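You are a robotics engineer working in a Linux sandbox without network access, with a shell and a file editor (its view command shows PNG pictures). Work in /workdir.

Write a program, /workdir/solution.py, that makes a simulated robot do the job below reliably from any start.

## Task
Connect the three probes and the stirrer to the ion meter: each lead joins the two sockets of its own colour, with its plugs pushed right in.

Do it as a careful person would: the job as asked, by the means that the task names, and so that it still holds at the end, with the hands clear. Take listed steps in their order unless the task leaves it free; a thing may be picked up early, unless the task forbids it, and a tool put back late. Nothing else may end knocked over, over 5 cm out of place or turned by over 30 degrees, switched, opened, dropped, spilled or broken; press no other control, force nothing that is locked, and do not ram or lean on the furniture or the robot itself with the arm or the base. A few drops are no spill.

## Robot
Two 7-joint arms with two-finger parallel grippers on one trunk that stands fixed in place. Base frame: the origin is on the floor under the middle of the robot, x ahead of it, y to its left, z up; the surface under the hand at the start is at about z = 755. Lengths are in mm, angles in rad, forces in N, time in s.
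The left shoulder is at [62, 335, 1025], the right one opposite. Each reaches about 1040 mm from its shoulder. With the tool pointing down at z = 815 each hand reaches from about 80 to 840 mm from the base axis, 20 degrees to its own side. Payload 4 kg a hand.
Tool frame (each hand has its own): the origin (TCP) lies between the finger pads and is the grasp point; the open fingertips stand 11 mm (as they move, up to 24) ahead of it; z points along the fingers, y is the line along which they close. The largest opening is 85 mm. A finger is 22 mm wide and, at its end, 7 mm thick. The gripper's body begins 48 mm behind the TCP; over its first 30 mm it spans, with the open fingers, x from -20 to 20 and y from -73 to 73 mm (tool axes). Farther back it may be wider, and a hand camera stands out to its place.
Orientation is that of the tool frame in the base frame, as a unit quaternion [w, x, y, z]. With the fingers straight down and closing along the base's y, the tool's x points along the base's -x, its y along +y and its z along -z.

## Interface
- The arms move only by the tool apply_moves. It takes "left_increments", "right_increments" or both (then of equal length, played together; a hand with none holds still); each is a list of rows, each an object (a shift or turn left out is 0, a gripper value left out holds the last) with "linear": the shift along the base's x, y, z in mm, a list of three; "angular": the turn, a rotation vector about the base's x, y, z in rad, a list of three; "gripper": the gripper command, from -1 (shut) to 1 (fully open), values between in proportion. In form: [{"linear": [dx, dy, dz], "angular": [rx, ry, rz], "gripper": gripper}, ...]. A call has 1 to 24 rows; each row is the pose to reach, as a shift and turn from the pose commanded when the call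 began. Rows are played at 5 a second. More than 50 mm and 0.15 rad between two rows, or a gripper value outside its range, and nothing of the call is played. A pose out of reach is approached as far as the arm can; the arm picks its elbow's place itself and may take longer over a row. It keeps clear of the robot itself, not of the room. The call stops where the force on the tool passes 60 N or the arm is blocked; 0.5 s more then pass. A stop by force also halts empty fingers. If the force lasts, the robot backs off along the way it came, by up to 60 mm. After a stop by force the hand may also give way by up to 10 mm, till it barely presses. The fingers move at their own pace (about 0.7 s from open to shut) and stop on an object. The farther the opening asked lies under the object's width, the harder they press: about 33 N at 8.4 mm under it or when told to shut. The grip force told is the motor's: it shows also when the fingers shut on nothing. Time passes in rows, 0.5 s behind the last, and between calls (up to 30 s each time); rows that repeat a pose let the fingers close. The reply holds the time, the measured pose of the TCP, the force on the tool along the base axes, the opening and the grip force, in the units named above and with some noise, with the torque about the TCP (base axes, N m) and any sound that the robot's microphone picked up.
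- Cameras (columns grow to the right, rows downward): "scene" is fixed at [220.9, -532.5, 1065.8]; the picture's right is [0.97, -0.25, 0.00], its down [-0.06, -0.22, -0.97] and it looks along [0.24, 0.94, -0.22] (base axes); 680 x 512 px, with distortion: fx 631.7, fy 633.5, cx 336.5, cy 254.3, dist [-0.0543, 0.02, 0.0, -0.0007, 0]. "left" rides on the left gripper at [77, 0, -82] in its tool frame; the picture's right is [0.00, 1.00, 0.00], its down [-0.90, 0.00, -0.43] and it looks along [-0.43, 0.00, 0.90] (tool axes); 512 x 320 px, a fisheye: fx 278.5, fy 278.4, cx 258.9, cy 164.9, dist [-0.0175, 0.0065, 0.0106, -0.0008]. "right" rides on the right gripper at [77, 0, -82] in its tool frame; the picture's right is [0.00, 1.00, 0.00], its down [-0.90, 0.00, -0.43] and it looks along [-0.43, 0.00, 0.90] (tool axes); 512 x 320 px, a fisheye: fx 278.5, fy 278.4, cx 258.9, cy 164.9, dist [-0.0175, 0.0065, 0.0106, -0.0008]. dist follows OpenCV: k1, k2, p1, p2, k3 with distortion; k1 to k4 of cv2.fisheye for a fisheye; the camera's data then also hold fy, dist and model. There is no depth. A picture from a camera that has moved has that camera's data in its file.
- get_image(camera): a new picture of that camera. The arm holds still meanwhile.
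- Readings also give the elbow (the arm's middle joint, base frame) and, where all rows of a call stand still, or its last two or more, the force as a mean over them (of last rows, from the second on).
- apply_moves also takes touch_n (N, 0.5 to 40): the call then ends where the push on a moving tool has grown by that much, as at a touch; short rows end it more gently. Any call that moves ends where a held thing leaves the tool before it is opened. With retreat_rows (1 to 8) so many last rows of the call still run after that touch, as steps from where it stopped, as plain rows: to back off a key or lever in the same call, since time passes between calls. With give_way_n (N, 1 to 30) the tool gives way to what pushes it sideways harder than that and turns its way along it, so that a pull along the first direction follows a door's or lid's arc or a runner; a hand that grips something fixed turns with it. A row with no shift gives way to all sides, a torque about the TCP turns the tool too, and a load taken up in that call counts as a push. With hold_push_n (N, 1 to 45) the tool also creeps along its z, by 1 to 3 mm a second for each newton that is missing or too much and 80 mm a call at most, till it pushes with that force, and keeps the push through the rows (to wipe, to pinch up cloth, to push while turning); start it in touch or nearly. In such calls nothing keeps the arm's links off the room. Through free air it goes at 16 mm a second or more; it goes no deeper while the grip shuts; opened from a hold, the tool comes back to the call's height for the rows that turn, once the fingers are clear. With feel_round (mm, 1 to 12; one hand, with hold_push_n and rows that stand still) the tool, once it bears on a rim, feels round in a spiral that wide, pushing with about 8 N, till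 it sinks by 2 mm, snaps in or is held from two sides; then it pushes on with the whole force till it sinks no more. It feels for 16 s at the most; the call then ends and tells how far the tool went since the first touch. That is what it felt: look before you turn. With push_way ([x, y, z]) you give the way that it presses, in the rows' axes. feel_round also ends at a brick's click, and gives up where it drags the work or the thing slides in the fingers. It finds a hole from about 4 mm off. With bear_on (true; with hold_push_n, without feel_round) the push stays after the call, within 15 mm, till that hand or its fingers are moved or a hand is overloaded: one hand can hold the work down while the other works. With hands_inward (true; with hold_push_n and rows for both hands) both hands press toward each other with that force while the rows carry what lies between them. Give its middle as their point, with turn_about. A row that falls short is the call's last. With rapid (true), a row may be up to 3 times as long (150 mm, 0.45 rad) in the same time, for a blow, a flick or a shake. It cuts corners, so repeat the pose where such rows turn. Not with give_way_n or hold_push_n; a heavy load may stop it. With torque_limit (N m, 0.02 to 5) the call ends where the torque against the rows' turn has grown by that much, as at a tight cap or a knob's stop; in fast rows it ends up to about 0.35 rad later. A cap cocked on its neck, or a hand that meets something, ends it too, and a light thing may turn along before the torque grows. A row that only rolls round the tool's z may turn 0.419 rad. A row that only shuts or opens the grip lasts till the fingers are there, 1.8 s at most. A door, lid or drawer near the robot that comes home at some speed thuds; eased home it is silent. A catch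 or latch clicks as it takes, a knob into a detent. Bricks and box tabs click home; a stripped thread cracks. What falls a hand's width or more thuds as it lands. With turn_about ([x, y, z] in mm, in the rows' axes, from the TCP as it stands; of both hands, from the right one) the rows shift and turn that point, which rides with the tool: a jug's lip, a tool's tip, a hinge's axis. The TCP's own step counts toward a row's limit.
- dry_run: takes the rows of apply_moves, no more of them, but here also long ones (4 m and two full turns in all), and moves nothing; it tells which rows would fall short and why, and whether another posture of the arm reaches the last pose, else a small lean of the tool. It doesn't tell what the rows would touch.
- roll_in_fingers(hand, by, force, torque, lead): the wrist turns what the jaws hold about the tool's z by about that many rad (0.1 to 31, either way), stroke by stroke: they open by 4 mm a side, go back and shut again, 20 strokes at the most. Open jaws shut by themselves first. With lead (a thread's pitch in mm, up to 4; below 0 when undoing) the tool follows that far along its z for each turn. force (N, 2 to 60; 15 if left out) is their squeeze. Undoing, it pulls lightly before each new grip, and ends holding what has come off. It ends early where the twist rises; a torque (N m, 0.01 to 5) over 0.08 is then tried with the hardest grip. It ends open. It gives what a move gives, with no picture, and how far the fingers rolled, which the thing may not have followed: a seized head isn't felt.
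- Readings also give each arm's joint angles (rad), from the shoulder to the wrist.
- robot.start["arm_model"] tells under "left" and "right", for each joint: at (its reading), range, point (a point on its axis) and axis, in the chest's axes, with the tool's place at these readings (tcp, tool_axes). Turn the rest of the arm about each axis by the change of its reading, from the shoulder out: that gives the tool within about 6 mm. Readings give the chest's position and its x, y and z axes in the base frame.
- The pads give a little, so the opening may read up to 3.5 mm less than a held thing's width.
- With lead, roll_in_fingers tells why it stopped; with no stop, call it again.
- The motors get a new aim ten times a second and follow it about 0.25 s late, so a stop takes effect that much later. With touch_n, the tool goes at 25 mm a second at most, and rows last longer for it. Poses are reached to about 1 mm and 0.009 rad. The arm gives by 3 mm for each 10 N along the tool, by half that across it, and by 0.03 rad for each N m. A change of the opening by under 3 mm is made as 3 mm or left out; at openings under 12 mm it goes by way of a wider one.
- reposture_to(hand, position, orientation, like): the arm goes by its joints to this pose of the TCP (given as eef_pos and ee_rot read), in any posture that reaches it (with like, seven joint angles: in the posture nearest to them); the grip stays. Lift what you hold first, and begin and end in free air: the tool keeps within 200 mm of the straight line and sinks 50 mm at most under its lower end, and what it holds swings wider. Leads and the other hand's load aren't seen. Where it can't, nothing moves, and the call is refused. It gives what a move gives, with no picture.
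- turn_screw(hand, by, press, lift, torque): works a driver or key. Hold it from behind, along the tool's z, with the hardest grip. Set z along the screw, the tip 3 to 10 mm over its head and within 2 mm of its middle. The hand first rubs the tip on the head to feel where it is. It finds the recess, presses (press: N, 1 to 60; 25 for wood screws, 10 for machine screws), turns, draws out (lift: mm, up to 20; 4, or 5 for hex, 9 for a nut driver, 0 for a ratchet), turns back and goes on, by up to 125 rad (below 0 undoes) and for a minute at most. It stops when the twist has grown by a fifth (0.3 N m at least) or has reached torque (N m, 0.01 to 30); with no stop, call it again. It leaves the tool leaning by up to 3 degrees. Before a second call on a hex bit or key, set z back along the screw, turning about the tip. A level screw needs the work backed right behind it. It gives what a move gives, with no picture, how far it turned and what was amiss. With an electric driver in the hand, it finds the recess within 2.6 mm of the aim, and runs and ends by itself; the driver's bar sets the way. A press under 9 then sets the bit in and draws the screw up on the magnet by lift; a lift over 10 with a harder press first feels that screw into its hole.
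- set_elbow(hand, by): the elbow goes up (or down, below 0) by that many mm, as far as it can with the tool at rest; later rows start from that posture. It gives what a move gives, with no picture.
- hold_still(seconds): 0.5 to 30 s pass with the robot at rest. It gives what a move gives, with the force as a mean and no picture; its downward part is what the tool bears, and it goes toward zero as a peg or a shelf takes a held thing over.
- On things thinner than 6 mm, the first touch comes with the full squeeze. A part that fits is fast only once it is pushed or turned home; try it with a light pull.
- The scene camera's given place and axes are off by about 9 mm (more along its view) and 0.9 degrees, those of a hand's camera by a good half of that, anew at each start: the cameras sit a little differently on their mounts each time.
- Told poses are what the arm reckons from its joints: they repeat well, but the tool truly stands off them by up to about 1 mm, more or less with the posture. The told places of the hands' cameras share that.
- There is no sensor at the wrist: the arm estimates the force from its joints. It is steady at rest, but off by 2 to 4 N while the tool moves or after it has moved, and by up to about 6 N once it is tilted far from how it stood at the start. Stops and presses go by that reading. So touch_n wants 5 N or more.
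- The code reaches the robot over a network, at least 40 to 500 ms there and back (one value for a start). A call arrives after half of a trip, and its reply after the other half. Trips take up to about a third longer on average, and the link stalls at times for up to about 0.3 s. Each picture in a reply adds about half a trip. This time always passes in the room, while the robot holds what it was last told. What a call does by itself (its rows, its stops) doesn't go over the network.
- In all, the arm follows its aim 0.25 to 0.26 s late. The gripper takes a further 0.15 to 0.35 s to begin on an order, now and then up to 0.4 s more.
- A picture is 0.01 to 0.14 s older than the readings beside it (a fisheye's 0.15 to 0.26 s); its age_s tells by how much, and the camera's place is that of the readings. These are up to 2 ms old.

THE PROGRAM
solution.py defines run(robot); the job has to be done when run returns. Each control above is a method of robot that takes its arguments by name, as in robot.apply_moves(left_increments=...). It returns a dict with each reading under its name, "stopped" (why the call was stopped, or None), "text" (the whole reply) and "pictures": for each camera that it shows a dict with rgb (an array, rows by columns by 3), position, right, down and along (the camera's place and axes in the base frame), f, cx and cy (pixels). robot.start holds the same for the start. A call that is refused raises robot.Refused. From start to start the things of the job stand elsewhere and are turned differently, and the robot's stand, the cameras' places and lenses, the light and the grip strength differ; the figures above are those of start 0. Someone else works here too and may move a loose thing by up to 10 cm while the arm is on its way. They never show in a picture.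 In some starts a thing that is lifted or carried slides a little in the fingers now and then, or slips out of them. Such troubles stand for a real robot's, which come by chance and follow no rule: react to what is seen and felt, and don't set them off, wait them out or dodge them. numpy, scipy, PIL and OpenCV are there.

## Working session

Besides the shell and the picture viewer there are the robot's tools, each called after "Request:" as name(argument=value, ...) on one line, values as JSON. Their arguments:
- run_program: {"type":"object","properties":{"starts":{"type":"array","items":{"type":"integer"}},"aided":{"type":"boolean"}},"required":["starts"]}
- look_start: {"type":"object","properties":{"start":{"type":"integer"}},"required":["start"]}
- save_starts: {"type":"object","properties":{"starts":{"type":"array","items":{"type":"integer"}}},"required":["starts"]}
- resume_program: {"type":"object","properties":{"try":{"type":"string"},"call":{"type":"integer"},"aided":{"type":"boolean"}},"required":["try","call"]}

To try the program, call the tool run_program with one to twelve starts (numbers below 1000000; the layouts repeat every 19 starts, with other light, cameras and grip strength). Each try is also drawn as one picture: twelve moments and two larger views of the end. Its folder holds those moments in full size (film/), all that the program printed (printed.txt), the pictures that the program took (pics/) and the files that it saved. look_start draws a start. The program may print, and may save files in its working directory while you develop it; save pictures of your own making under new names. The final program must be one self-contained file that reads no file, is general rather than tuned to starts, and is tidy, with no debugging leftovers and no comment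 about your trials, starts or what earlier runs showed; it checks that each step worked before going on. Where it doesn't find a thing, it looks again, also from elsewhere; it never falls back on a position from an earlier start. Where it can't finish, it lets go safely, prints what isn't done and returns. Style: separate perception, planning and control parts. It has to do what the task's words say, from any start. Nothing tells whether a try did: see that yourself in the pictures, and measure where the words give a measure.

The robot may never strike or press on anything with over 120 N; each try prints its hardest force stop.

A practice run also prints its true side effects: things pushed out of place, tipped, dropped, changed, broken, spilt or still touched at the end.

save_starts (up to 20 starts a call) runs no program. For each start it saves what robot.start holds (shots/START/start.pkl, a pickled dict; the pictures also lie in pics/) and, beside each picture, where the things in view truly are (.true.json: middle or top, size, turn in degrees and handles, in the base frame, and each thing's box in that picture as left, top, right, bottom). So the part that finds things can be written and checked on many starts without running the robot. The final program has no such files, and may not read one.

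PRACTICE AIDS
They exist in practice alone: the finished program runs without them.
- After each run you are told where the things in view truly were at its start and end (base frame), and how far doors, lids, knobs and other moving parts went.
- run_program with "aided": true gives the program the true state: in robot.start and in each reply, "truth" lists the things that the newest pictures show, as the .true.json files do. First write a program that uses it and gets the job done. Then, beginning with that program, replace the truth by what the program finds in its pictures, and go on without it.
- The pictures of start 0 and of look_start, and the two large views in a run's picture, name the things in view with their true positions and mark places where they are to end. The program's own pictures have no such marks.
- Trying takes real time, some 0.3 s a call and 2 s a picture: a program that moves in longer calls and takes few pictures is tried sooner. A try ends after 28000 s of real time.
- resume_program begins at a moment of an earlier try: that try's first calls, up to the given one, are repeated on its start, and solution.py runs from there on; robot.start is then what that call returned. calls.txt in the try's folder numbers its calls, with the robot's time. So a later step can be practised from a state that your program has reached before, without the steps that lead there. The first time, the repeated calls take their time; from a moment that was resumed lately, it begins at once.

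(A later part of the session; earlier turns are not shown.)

View /workdir/v/a.png

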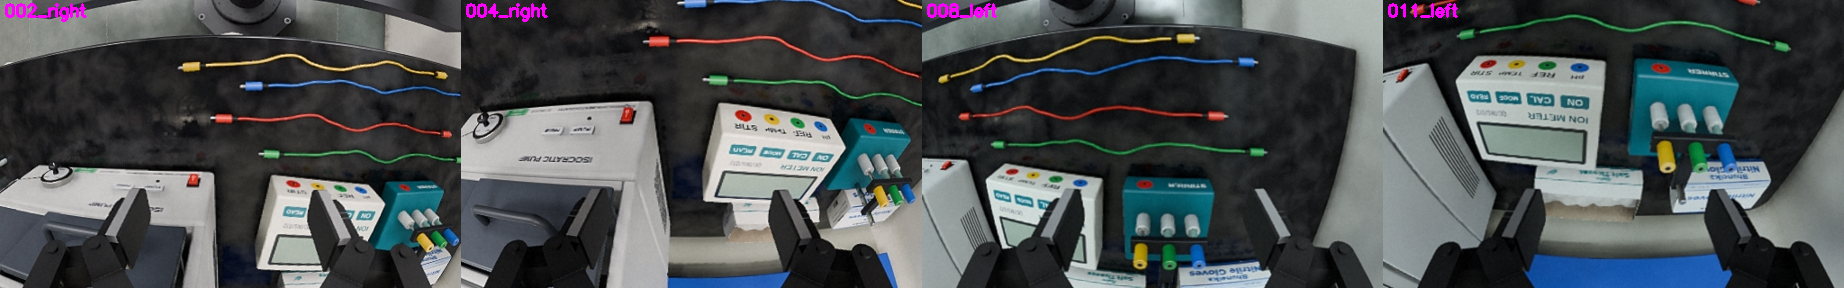

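```bash
cd /workdir/dev; cat > a3.py <<'EOF'
exec(open('base.py').read()); exec(open('cam.py').read())
import json
for s in range(19):
    st=pickle.load(open(f'../shots/{s}/start.pkl','rb'))
    for c in('left','right'):
        rgb=st['pictures'][c]['rgb']; hsv=cv2.cvtColor(rgb.astype(np.float32)/255,cv2.COLOR_RGB2HSV); H=hsv[...,0]; H=np.where(H>300,H-360,H)
        out=''
        for n,lo,hi in[('r',-30,20),('y',25,75),('g',90,165),('t',165,200),('b',200,250)]:
            m=(H>lo)&(H<hi)&(hsv[...,1]>.45)&(hsv[...,1]*hsv[...,2]>.18); m=cv2.erode(m.astype(np.uint8),np.ones((2,2)))>0
            if m.sum()>10: out+=' %s %3.0f..%3.0f S%.2f V%.2f'%(n,*np.percentile(H[m],[5,95]),np.median(hsv[...,1][m]),np.median(hsv[...,2][m]))
        w=(hsv[...,2]>.55)&(hsv[...,1]<.25)
        if c=='left' or s<4: print(s,c[0],out,np.median(rgb[w],0))
EOF
python3 a3.py
```

```text
0 l  r   3..  9 S0.82 V0.49 y  41.. 45 S0.75 V0.66 g 131..140 S0.68 V0.38 t 184..188 S0.92 V0.30 b 210..215 S0.76 V0.49 [164. 158. 148.]
0 r  r   4.. 10 S0.79 V0.50 y  40.. 45 S0.67 V0.64 g 128..139 S0.61 V0.41 t 184..187 S0.87 V0.32 b 210..215 S0.72 V0.48 [169. 164. 156.]
1 l  r   4..  8 S0.71 V0.56 y  43.. 48 S0.74 V0.69 g 134..145 S0.65 V0.43 t 185..188 S0.87 V0.42 b 209..216 S0.77 V0.53 [152. 154. 148.]
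1 r  r   5..  8 S0.61 V0.78 y  43.. 49 S0.59 V0.85 g 134..142 S0.64 V0.62 t 187..189 S0.77 V0.54 b 210..216 S0.64 V0.73 [202. 212. 210.]
2 l  r   5..  9 S0.84 V0.45 y  41.. 46 S0.80 V0.54 g 129..142 S0.69 V0.36 t 185..189 S0.84 V0.29 b 210..216 S0.83 V0.41 [152. 152. 152.]
2 r  r   6.. 10 S0.79 V0.64 y  38.. 44 S0.63 V0.76 g 124..136 S0.60 V0.49 t 181..187 S0.75 V0.36 b 211..215 S0.65 V0.57 [181. 174. 168.]
3 l  r   4..  7 S0.59 V0.71 y  43.. 48 S0.71 V0.78 g 133..147 S0.78 V0.52 t 187..191 S0.84 V0.46 b 211..218 S0.62 V0.64 [171. 175. 173.]
3 r  r   5..  8 S0.59 V0.64 y  39.. 45 S0.66 V0.72 g 129..140 S0.79 V0.46 t 186..188 S0.79 V0.41 b 210..217 S0.61 V0.55 [168. 166. 161.]
4 l  r   6.. 10 S0.81 V0.55 y  41.. 46 S0.76 V0.71 g 124..140 S0.78 V0.42 t 180..184 S0.80 V0.35 b 209..214 S0.75 V0.53 [158. 154. 139.]
5 l  r   1..  6 S0.75 V0.50 y  43.. 47 S0.71 V0.57 g 136..146 S0.68 V0.39 t 187..192 S0.95 V0.34 b 211..216 S0.78 V0.50 [162. 164. 164.]
6 l  r   3..  7 S0.59 V0.64 y  42.. 50 S0.57 V0.62 g 135..146 S0.60 V0.52 t 188..191 S0.82 V0.47 b 210..218 S0.61 V0.61 [176. 176. 177.]
7 l  r   6..  8 S0.70 V0.64 y  41.. 46 S0.65 V0.67 g 129..143 S0.65 V0.45 t 183..186 S0.85 V0.36 b 209..215 S0.74 V0.55 [163. 160. 151.]
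8 l  r   5.. 11 S0.80 V0.48 y  41.. 46 S0.72 V0.58 g 124..137 S0.67 V0.36 t 179..184 S0.88 V0.33 b 209..214 S0.73 V0.41 [160. 155. 140.]
9 l  r   4..  8 S0.64 V0.65 y  37.. 43 S0.64 V0.49 g 128..142 S0.76 V0.51 t 184..187 S0.71 V0.50 b 209..216 S0.64 V0.62 [175. 170. 163.]
10 l  r   3..  9 S0.69 V0.64 y  37.. 45 S0.61 V0.68 g 124..140 S0.68 V0.47 t 183..185 S0.78 V0.41 b 210..217 S0.58 V0.63 [174. 167. 157.]
11 l  r   2..  7 S0.71 V0.50 y  42.. 47 S0.60 V0.60 g 134..144 S0.59 V0.43 t 186..190 S0.93 V0.37 b 209..216 S0.73 V0.51 [163. 164. 159.]
12 l  r   5.. 10 S0.80 V0.67 y  35.. 43 S0.68 V0.78 g 122..139 S0.64 V0.46 t 178..183 S0.77 V0.39 b 208..214 S0.71 V0.55 [179. 166. 148.]
13 l  r   6..  9 S0.74 V0.64 y  40.. 46 S0.86 V0.68 g 126..141 S0.68 V0.42 t 182..185 S0.86 V0.35 b 208..214 S0.79 V0.51 [167. 161. 149.]
14 l  r   3..  8 S0.65 V0.66 y  40.. 47 S0.71 V0.73 g 132..146 S0.72 V0.48 t 186..191 S0.92 V0.40 b 210..217 S0.68 V0.59 [161. 159. 155.]
15 l  r  -2.. 10 S0.81 V0.49 y  42.. 46 S0.74 V0.69 g 131..143 S0.66 V0.43 t 185..198 S0.91 V0.33 b 200..215 S0.73 V0.51 [178. 174. 171.]
16 l  r   4..  8 S0.69 V0.60 y  40.. 47 S0.66 V0.67 g 130..135 S0.55 V0.48 t 185..188 S0.81 V0.49 b 209..216 S0.63 V0.60 [161. 160. 152.]
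17 l  r   1..  7 S0.71 V0.48 y  47.. 50 S0.81 V0.55 g 137..146 S0.67 V0.39 t 187..191 S0.96 V0.36 b 211..216 S0.84 V0.48 [147. 156. 153.]
18 l  r   3.. 13 S0.74 V0.55 y  41.. 47 S0.72 V0.64 g 132..144 S0.71 V0.40 t 185..189 S0.89 V0.38 b 210..217 S0.70 V0.55 [176. 172. 167.]
```

```bash
cd /workdir; ls; ls dev runs; cat dev/base.py dev/cam.py
```

```text
dev
pics
runs
shots
solution.py
start0
v
dev:
a1.py
a2.py
a3.py
base.py
cal0.pkl
cam.py
e1.py
e2.py
e3.py
e4.py
e5.py
e6.py
kin.py
mont.py

runs:
002_start17
003_start0
004_start0
005_start0
006_start0
007_start0
008_start0
009_start0
009_start17
import numpy as np, cv2, pickle, time
from scipy.spatial.transform import Rotation as Rot
np.set_printoptions(precision=2, suppress=True, linewidth=160)
def unit(v):
    v=np.asarray(v,float); return v/np.linalg.norm(v)
def q2R(q): return Rot.from_quat([q[1],q[2],q[3],q[0]]).as_matrix()
def R2q(R):
    q=Rot.from_matrix(R).as_quat(); return [float(q[3]),float(q[0]),float(q[1]),float(q[2])]
def rv(v): return Rot.from_rotvec(np.asarray(v,float)).as_matrix()
def toolR(yaw, tilt):
    """tool x heading yaw (deg); fingers lean toward +x heading by tilt (deg)"""
    a,t=np.radians(yaw),np.radians(tilt)
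    h=np.array([np.cos(a),np.sin(a),0]); up=np.array([0,0,1.])
    z=h*np.sin(t)-up*np.cos(t); x=h*np.cos(t)+up*np.sin(t)
    return np.column_stack([x,np.cross(z,x),z])
CAMP=np.array([77,0,-82.]); CAMR=np.array([[0,1,0],[-.9026,0,-.4305],[-.4305,0,.9026]])
class Rig:
    def __init__(s,robot):
        s.r=robot; s.last=robot.start; s.log=[]; s.cmd={}
        for h in('left','right'): s.sync(h)
    def pose(s,h): return np.array(s.last[h+'_eef_pos']),q2R(s.last[h+'_ee_rot'])
    def sync(s,h): s.cmd[h]=s.pose(h)
    def note(s,kind,rep):
        s.last=rep if 'time' in rep else s.last; s.log.append((kind,dict(rep))); return rep
    def path(s,h,p,R,step=40,astep=.12,n=None):
        p0,R0=s.cmd[h]; p=np.asarray(p,float); w=Rot.from_matrix(R@R0.T).as_rotvec()
        if n is None: n=int(max(1,np.ceil(np.linalg.norm(p-p0)/step),np.ceil(np.linalg.norm(w)/astep)))
        return [(p0+(p-p0)*k/n, rv(w*k/n)@R0) for k in range(1,n+1)]
    def play(s,paths,grip=None,**kw):
        n=max(len(v) for v in paths.values())
        paths={h:v+[v[-1]]*(n-len(v)) for h,v in paths.items()}
        for i in range(0,n,24):
            a={}
            for h,v in paths.items():
                p0,R0=s.cmd[h]; rows=[]
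                for p,R in v[i:i+24]:
                    row={'linear':(p-p0).tolist(),'angular':Rot.from_matrix(R@R0.T).as_rotvec().tolist()}
                    if grip is not None and h in grip: row['gripper']=float(grip[h])
                    rows.append(row)
                a[h+'_increments']=rows; s.cmd[h]=v[i:i+24][-1]
            rep=s.note('move',s.r.apply_moves(**a,**kw))
            if rep['stopped'] or kw:
                print('  stopped:',rep['stopped'])
                for h in paths: s.sync(h)
                if rep['stopped']: break
        return rep
    def go(s,h,p,R=None,grip=None,step=40,hold=0,**kw):
        R=s.cmd[h][1] if R is None else R
        pa=s.path(h,p,R,step); pa+= [pa[-1]]*hold
        rep=s.play({h:pa},None if grip is None else {h:grip},**kw)
        q,Q=s.pose(h)
        print(f"t={rep['time']:.1f} {h} at {q} err {q-p} {Rot.from_matrix(Q@R.T).magnitude():.3f} F {rep[h+'_contact_force']} open {rep[h+'_opening']} g {rep[h+'_gripper_force']} q {rep[h+'_joint angles']}")
        return rep
    def pic(s,c):
        return s.note('pic',s.r.get_image(camera=c))['pictures'][c]
    def save(s,name='log.pkl'): pickle.dump(s.log,open(name,'wb'))
def cam_pose(pos,R):
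    """TCP place for the camera at pos"""
    return np.asarray(pos,float)-R@CAMP
class Cam:
    def __init__(s,pic):
        s.p=np.array(pic['position'],float); s.R=np.array([pic['right'],pic['down'],pic['along']],float)
        u,_,vt=np.linalg.svd(s.R); s.R=u@vt
        s.f=np.array([pic['f'],pic.get('fy',pic['f'])]); s.c=np.array([pic['cx'],pic['cy']]); s.d=np.array(pic['dist'],float); s.fish=pic['model']=='fisheye'; s.rgb=pic['rgb']
    def proj(s,P):
        q=(np.asarray(P,float)-s.p)@s.R.T
        if s.fish:
            r=np.hypot(q[...,0],q[...,1])+1e-12; t=np.arctan2(r,q[...,2]); t2=t*t
            td=t*(1+t2*(s.d[0]+t2*(s.d[1]+t2*(s.d[2]+t2*s.d[3]))))
            return q[...,:2]*(td/r)[...,None]*s.f+s.c
        x=q[...,0]/q[...,2]; y=q[...,1]/q[...,2]; r2=x*x+y*y; k=1+r2*(s.d[0]+r2*(s.d[1]+r2*s.d[4]))
        return np.stack([x*k+2*s.d[2]*x*y+s.d[3]*(r2+2*x*x), y*k+s.d[2]*(r2+2*y*y)+2*s.d[3]*x*y],-1)*s.f+s.c
    def ray(s,uv):
        m=(np.asarray(uv,float)-s.c)/s.f; td=np.linalg.norm(m,axis=-1)+1e-12; t=td.copy()
        for _ in range(8):
            t2=t*t; t=td/(1+t2*(s.d[0]+t2*(s.d[1]+t2*(s.d[2]+t2*s.d[3]))))
        return np.concatenate([m*(np.sin(t)/td)[...,None],np.cos(t)[...,None]],-1)@s.R
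def triang(ps,ds):
    A=np.zeros((3,3));b=np.zeros(3)
    for p,d in zip(ps,ds):
        M=np.eye(3)-np.outer(d,d);A+=M;b+=M@p
    return np.linalg.solve(A,b)
```

```bash
cd /workdir; cat dev/e6.py dev/kin.py dev/a1.py; cat dev/mont.py
```

```text
def att(yaw,tilt=0,head=0):
    return np.array([np.radians(yaw),np.radians(tilt)*np.cos(np.radians(head)),np.radians(tilt)*np.sin(np.radians(head))])
def attR(a): return rv([a[2],-a[1],0])@toolR(np.degrees(a[0]),0)
def Ratt(R):
    z=R[:,2]; t=np.arccos(np.clip(-z[2],-1,1)); l=z[:2]/(np.linalg.norm(z[:2])+1e-12)*t
    x=rv([l[1],-l[0],0]).T@R[:,0]; y=np.arctan2(x[1],x[0])
    return np.array([y+2*np.pi if y<np.radians(-150) else y,l[0],l[1]])
def fly(g,h,p,a,grip=None):
    g.sync(h); p0,R0=g.cmd[h]; a0=Ratt(R0); p=np.array(p,float)
    n=int(max(1,np.ceil(np.linalg.norm(p-p0)/40),np.ceil(np.linalg.norm(a-a0)/.12)))
    pa=[(p0+(p-p0)*k/n,attR(a0+(a-a0)*k/n)) for k in range(1,n+1)]; pa+=[pa[-1]]*2
    r=g.play({h:pa},None if grip is None else {h:grip}); q,Q=g.pose(h)
    ex=[l for l in r['text'].split('\n') if not l.startswith(('left_','right_','chest','time','left joints','right joints'))]
    print(h,q.round(),'err %.1f %.3f'%(np.linalg.norm(q-p),Rot.from_matrix(Q@attR(a).T).magnitude()),np.round(r[h+'_joint angles'],2),np.round(r[h+'_elbow']),ex)
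def look(g,h,T,d,a):
    R=attR(a); v=R@unit([-.5,0,.87]); fly(g,h,T-v*d-R@CAMP,a); g.pic(h)
def run(robot):
    g=Rig(robot)
    fly(g,'right',[360,-50,1060],att(180,-5,0)); g.pic('right')
    fly(g,'right',[370,-20,1020],att(180,20,0)); g.pic('right')
    fly(g,'right',[330,-200,1080],att(180))
    fly(g,'left',[380,330,1060],att(180,-5,0)); g.pic('left')
    fly(g,'left',[450,250,1040],att(180,22,0)); g.pic('left')
    th={t['name']:t for k,r in g.log for t in r['truth']}
    if 'ion meter' not in th or 'probe stand' not in th: print('missing',list(th)); g.save(); return
    def frame(t):
        y=t['yaw']+90; return np.array([*t['centre'][:2],755.]),y,np.array([np.cos(np.radians(y)),np.sin(np.radians(y)),0])
    M,ym,nm=frame(th['ion meter']); S,ys,ns=frame(th['probe stand']); up=np.array([0,0,1.])
    print('LAYOUT',M,ym,S,ys,th['liquid chromatograph power switch']['centre'])
    F=S-ns*80+up*34; P=S-ns*25+up*165
    look(g,'left',(F+P)/2,290,att(180,25,ys))
    look(g,'left',P,220,att(150,30,-30))
    look(g,'left',(F+P)/2,290,att(90,30,20))
    look(g,'left',P,230,att(80,15,0))
    look(g,'left',(F+P)/2,300,att(10,50,0))
    look(g,'left',F,230,att(ys,45,ys))
    fly(g,'left',[430,440,960],att(90,25,90),grip=-.5); g.pic('left'); g.pic('scene')
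    fly(g,'left',[380,480,1080],att(90))
    F=M-nm*85+up*34
    fly(g,'right',[380,50,1020],att(180,20,0))
    look(g,'right',F,280,att(180,25,ym+10))
    look(g,'right',F,230,att(140,35,ym+20))
    look(g,'right',F,240,att(90,35,ym+25))
    look(g,'right',F,230,att(45,45,ym+10))
    look(g,'right',F,230,att(ym,48,ym))
    look(g,'right',F,250,att(-50,35,ym-5))
    sw=th['liquid chromatograph power switch']['centre']
    fly(g,'right',[sw[0]-120,sw[1]+80,960],att(-90,25,-90),grip=-.5); g.pic('right')
    g.save()
class Kin:
    def __init__(s,start,h):
        m=start['arm_model'][h]; A=np.array(start['chest axes']).T; c=np.array(start['chest position'])
        s.q0=np.array(m['at']); s.lim=np.array(m['range']); s.pt=np.array(m['point'])@A.T+c; s.ax=np.array(m['axis'])@A.T; s.ax/=np.linalg.norm(s.ax,axis=1)[:,None]
        s.tcp=A@m['tcp']+c; s.R=A@np.array(m['tool_axes']).T
    def fk(s,q):
        R=np.eye(3); t=np.zeros(3); P=[];W=[]
        for i in range(7):
            P.append(R@s.pt[i]+t); W.append(R@s.ax[i]); Q=cv2.Rodrigues(s.ax[i]*(q[i]-s.q0[i]))[0]
            t=t+R@(s.pt[i]-Q@s.pt[i]); R=R@Q
        p=R@s.tcp+t; P=np.array(P);W=np.array(W)
        return p,R@s.R,np.vstack([np.cross(W,p-P).T,W.T]),P
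exec(open('base.py').read()); exec(open('cam.py').read())
from scipy.optimize import least_squares
log=pickle.load(open('../runs/003_start0/log.pkl','rb'))
V=[(Cam(r['pictures']['left']),np.array(log[j-1][1]['left_eef_pos']),q2R(log[j-1][1]['left_ee_rot']),r) for j,(k,r) in enumerate(log) if k=='pic' and 'left' in r['pictures']]
for c,p,R,r in V: print(R.T@(c.p-p), (c.R@R)[2], r['pictures']['left']['age_s'])
# rough pixel positions from the montage (x1.2)
O={1:{'mr':(156,177),'my':(200,183),'mg':(246,188),'mb':(292,195),'sr':(422,163)},
2:{'mr':(843,209),'my':(912,214),'mg':(979,219),'mb':(1035,224),'sr':(1196,196)},
3:{'mr':(1504,268),'my':(1583,269),'mb':(1718,263)},
4:{'mr':(257,616),'my':(314,611),'mg':(376,604),'mb':(441,596)},
5:{'mr':(627,583),'my':(666,588),'mg':(713,594),'mb':(766,600),'sr':(927,568)},
6:{'mg':(1277,610),'mb':(1341,622),'sr':(1549,610)},
7:{'py':(253,973),'pg':(325,968),'pb':(399,964),'mb':(134,849),'mg':(91,846)},
8:{'py':(857,1004),'pg':(941,995),'pb':(1024,985)},
9:{'py':(1521,1049),'pg':(1553,986),'pb':(1591,908)}}
obs=[]
for i,o in O.items():
    c=V[i][0]; g=c.rgb.astype(float).max(2)
    for n,(u,v) in o.items():
        u=(u%614+.5)/1.2-.5; v=(v%384+.5)/1.2-.5
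        for it in range(3):
            yy,xx=np.mgrid[int(v)-5:int(v)+7,int(u)-5:int(u)+7]; w=g[yy,xx]; m=np.hypot(xx-u,yy-v)<4.5
            hi=np.percentile(w[m],85); lo=w[m].min(); ww=np.clip((hi+lo)/2+.2*(hi-lo)-w,0,None)*m
            u=(ww*xx).sum()/ww.sum(); v=(ww*yy).sum()/ww.sum()
        obs.append((i,n,np.array([u,v])))
names=sorted(set(n for _,n,_ in obs))
P0=np.array([triang([V[i][0].p for i,m,uv in obs if m==n],[V[i][0].ray(uv) for i,m,uv in obs if m==n]) for n in names]); print(names,P0)
import copy
def cams(x):
    out=[]
    for c,p,R,r in V:
        d=copy.copy(c); d.p=c.p+c.R.T@x[:3]; d.R=rv(x[3:6]).T@c.R; out.append(d)
    return out
def res(x):
    C=cams(x); P=x[6:].reshape(-1,3)
    return np.concatenate([C[i].proj(P[names.index(n)])-uv for i,n,uv in obs]+[x[:3]/5*.3,x[3:6]/.008*.3])
s=least_squares(res,np.r_[np.zeros(6),P0.ravel()],x_scale='jac')
print(s.x[:3],np.degrees(s.x[3:6])); P=s.x[6:].reshape(-1,3); print(dict(zip(names,P)))
print(np.sqrt(np.diag(np.linalg.inv(s.jac.T@s.jac)))[:9]*.3)
for (i,n,uv),r in zip(obs,s.fun[:-6].reshape(-1,2)): print(i,n,r,end='; ')
D=dict(zip(names,P))
for a,b in[('mr','my'),('my','mg'),('mg','mb'),('py','pg'),('pg','pb'),('sr','pg')]: print(a,b,D[b]-D[a],np.linalg.norm((D[b]-D[a])[:2]))
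pickle.dump((s.x[:6],D),open('cal0.pkl','wb'))
import sys, cv2, numpy as np, glob
# mont.py out scale cols files...
out,sc,cols=sys.argv[1],float(sys.argv[2]),int(sys.argv[3])
ims=[]
for f in sys.argv[4:]:
    im=cv2.imread(f)
    if im.shape[1]!=512 : im=cv2.resize(im,(425,320),interpolation=cv2.INTER_AREA); im=np.pad(im,((0,0),(0,87),(0,0)))
    im=cv2.resize(im,None,fx=sc,fy=sc,interpolation=cv2.INTER_CUBIC)
    cv2.putText(im,f.split('/')[-1][:-4],(4,16),0,0.55,(255,0,255),2); ims.append(im)
while len(ims)%cols: ims.append(np.zeros_like(ims[0]))
cv2.imwrite(out,np.vstack([np.hstack(ims[i:i+cols]) for i in range(0,len(ims),cols)]))
```

View /workdir/start0/pics/000_scene.png

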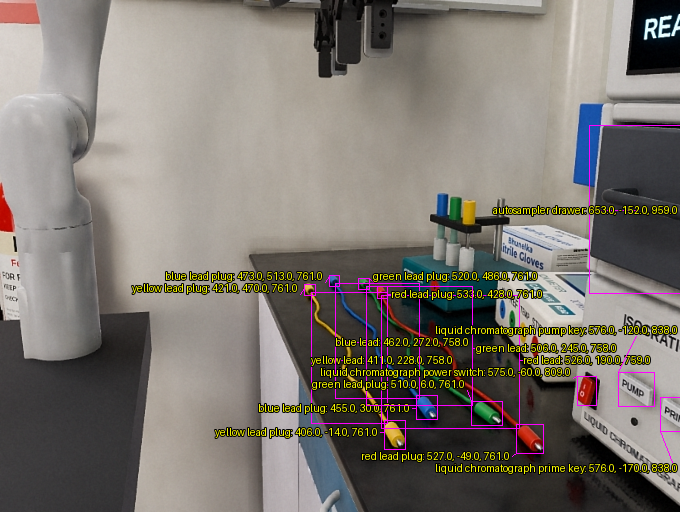

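```bash
cd /workdir; ls runs/009_start0 runs/009_start0/pics runs/009_start17/pics; python dev/mont.py v/m.png 1.5 2 runs/009_start0/pics/*.png runs/009_start17/pics/*.png; cat shots/0/pics/000_scene.true.json | head -c 3000
```

```text
runs/009_start0:
calls.txt
film
film.png
log.pkl
pics
printed.txt
solution.py

runs/009_start0/pics:
000_left.json
000_left.png
000_right.json
000_right.png
000_scene.json
000_scene.png
002_right.json
002_right.png
004_right.json
004_right.png
008_left.json
008_left.png
011_left.json
011_left.png

runs/009_start17/pics:
000_left.json
000_left.png
000_right.json
000_right.png
000_scene.json
000_scene.png
002_right.json
002_right.png
004_right.json
004_right.png
008_left.json
008_left.png
011_left.json
011_left.png
{"time_s": 0.0, "things": [{"name": "yellow lead", "centre": [411.0, 228.0, 758.0], "corners": [[406.0, 7.0, 761.0], [406.0, 7.0, 761.0], [420.0, 449.0, 761.0], [420.0, 449.0, 761.0]], "top_z": 761.0, "box": [311, 292, 387, 423]}, {"name": "yellow lead plug", "centre": [406.0, -14.0, 761.0], "size": [12.0, 12.0, 46.0], "yaw": -1.0, "tilt": 90, "foot_top_z": [755.0, 767.0], "box": [384, 420, 405, 449]}, {"name": "yellow lead plug", "centre": [421.0, 470.0, 761.0], "size": [12.0, 12.0, 46.0], "yaw": -2.0, "tilt": 90, "foot_top_z": [755.0, 767.0], "box": [304, 284, 315, 295]}, {"name": "blue lead", "centre": [462.0, 272.0, 758.0], "corners": [[456.0, 51.0, 761.0], [456.0, 51.0, 761.0], [472.0, 493.0, 761.0], [472.0, 493.0, 761.0]], "top_z": 761.0, "box": [335, 283, 419, 398]}, {"name": "blue lead plug", "centre": [455.0, 30.0, 761.0], "size": [12.0, 12.0, 46.0], "yaw": -2.0, "tilt": 90, "foot_top_z": [755.0, 767.0], "box": [416, 395, 437, 419]}, {"name": "blue lead plug", "centre": [473.0, 513.0, 761.0], "size": [12.0, 12.0, 46.0],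 "yaw": -2.0, "tilt": 90, "foot_top_z": [755.0, 767.0], "box": [329, 275, 339, 286]}, {"name": "red lead", "centre": [526.0, 190.0, 759.0], "corners": [[529.0, 408.0, 761.0], [528.0, -29.0, 761.0], [528.0, -29.0, 761.0], [529.0, 408.0, 761.0]], "top_z": 761.0, "box": [381, 295, 519, 428]}, {"name": "red lead plug", "centre": [527.0, -49.0, 761.0], "size": [12.0, 12.0, 46.0], "yaw": 2.0, "tilt": 90, "foot_top_z": [755.0, 767.0], "box": [516, 424, 543, 453]}, {"name": "red lead plug", "centre": [533.0, 428.0, 761.0], "size": [12.0, 12.0, 46.0], "yaw": -9.0, "tilt": 90, "foot_top_z": [755.0, 767.0], "box": [377, 286, 387, 298]}, {"name": "green lead", "centre": [506.0, 245.0, 758.0], "corners": [[507.0, 27.0, 761.0], [507.0, 27.0, 761.0], [519.0, 465.0, 761.0], [519.0, 465.0, 761.0]], "top_z": 761.0, "box": [366, 286, 472, 405]}, {"name": "green lead plug", "centre": [510.0, 6.0, 761.0], "size": [12.0, 12.0, 46.0], "yaw": 10.0, "tilt": 90, "foot_top_z": [755.0, 767.0], "box": [471, 401, 502, 425]}, {"name": "green lead plug", "centre": [520.0, 486.0, 761.0], "size": [12.0, 12.0, 46.0], "yaw": -2.0, "tilt": 90, "foot_top_z": [755.0, 767.0], "box": [358, 278, 369, 289]}, {"name": "autosampler drawer", "centre": [653.0, -152.0, 959.0], "handles": [[538.0, -150.0, 995.0]], "moves": "slides", "axis": [-1.0, 0.0, 0.0], "now": 0.0, "shut_open": [0.0, 150.0], "box": [589, 125, 685, 293]}, {"name": "liquid chromatograph pump key", "centre": [576.0, -120.0, 838.0], "handles": [[573.0, -120.0, 838.0]], "moves": "slides", "axis": [1.0, 0.0, 0.0], "now": -0.0, "shut_open": [0.0, 3.0], "box": [618, 372, 654, 406]}, {"name": "liquid chromatograph power switch", "centre": [575.0, -60.0, 809.0], "handles": [[571.0, -60.0, 809.0]], "moves": "turns", "axis": [0.0, 1.0, 0.0], "pivot": [577.0,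 -60.0, 808.0], "now": 24.0, "shut_open": [0.0, 24.0], "box": [577, 376, 596, 405]}, {"name": "liquid chromatograph prime key", "centre": [576.0, -170.0, 83
```

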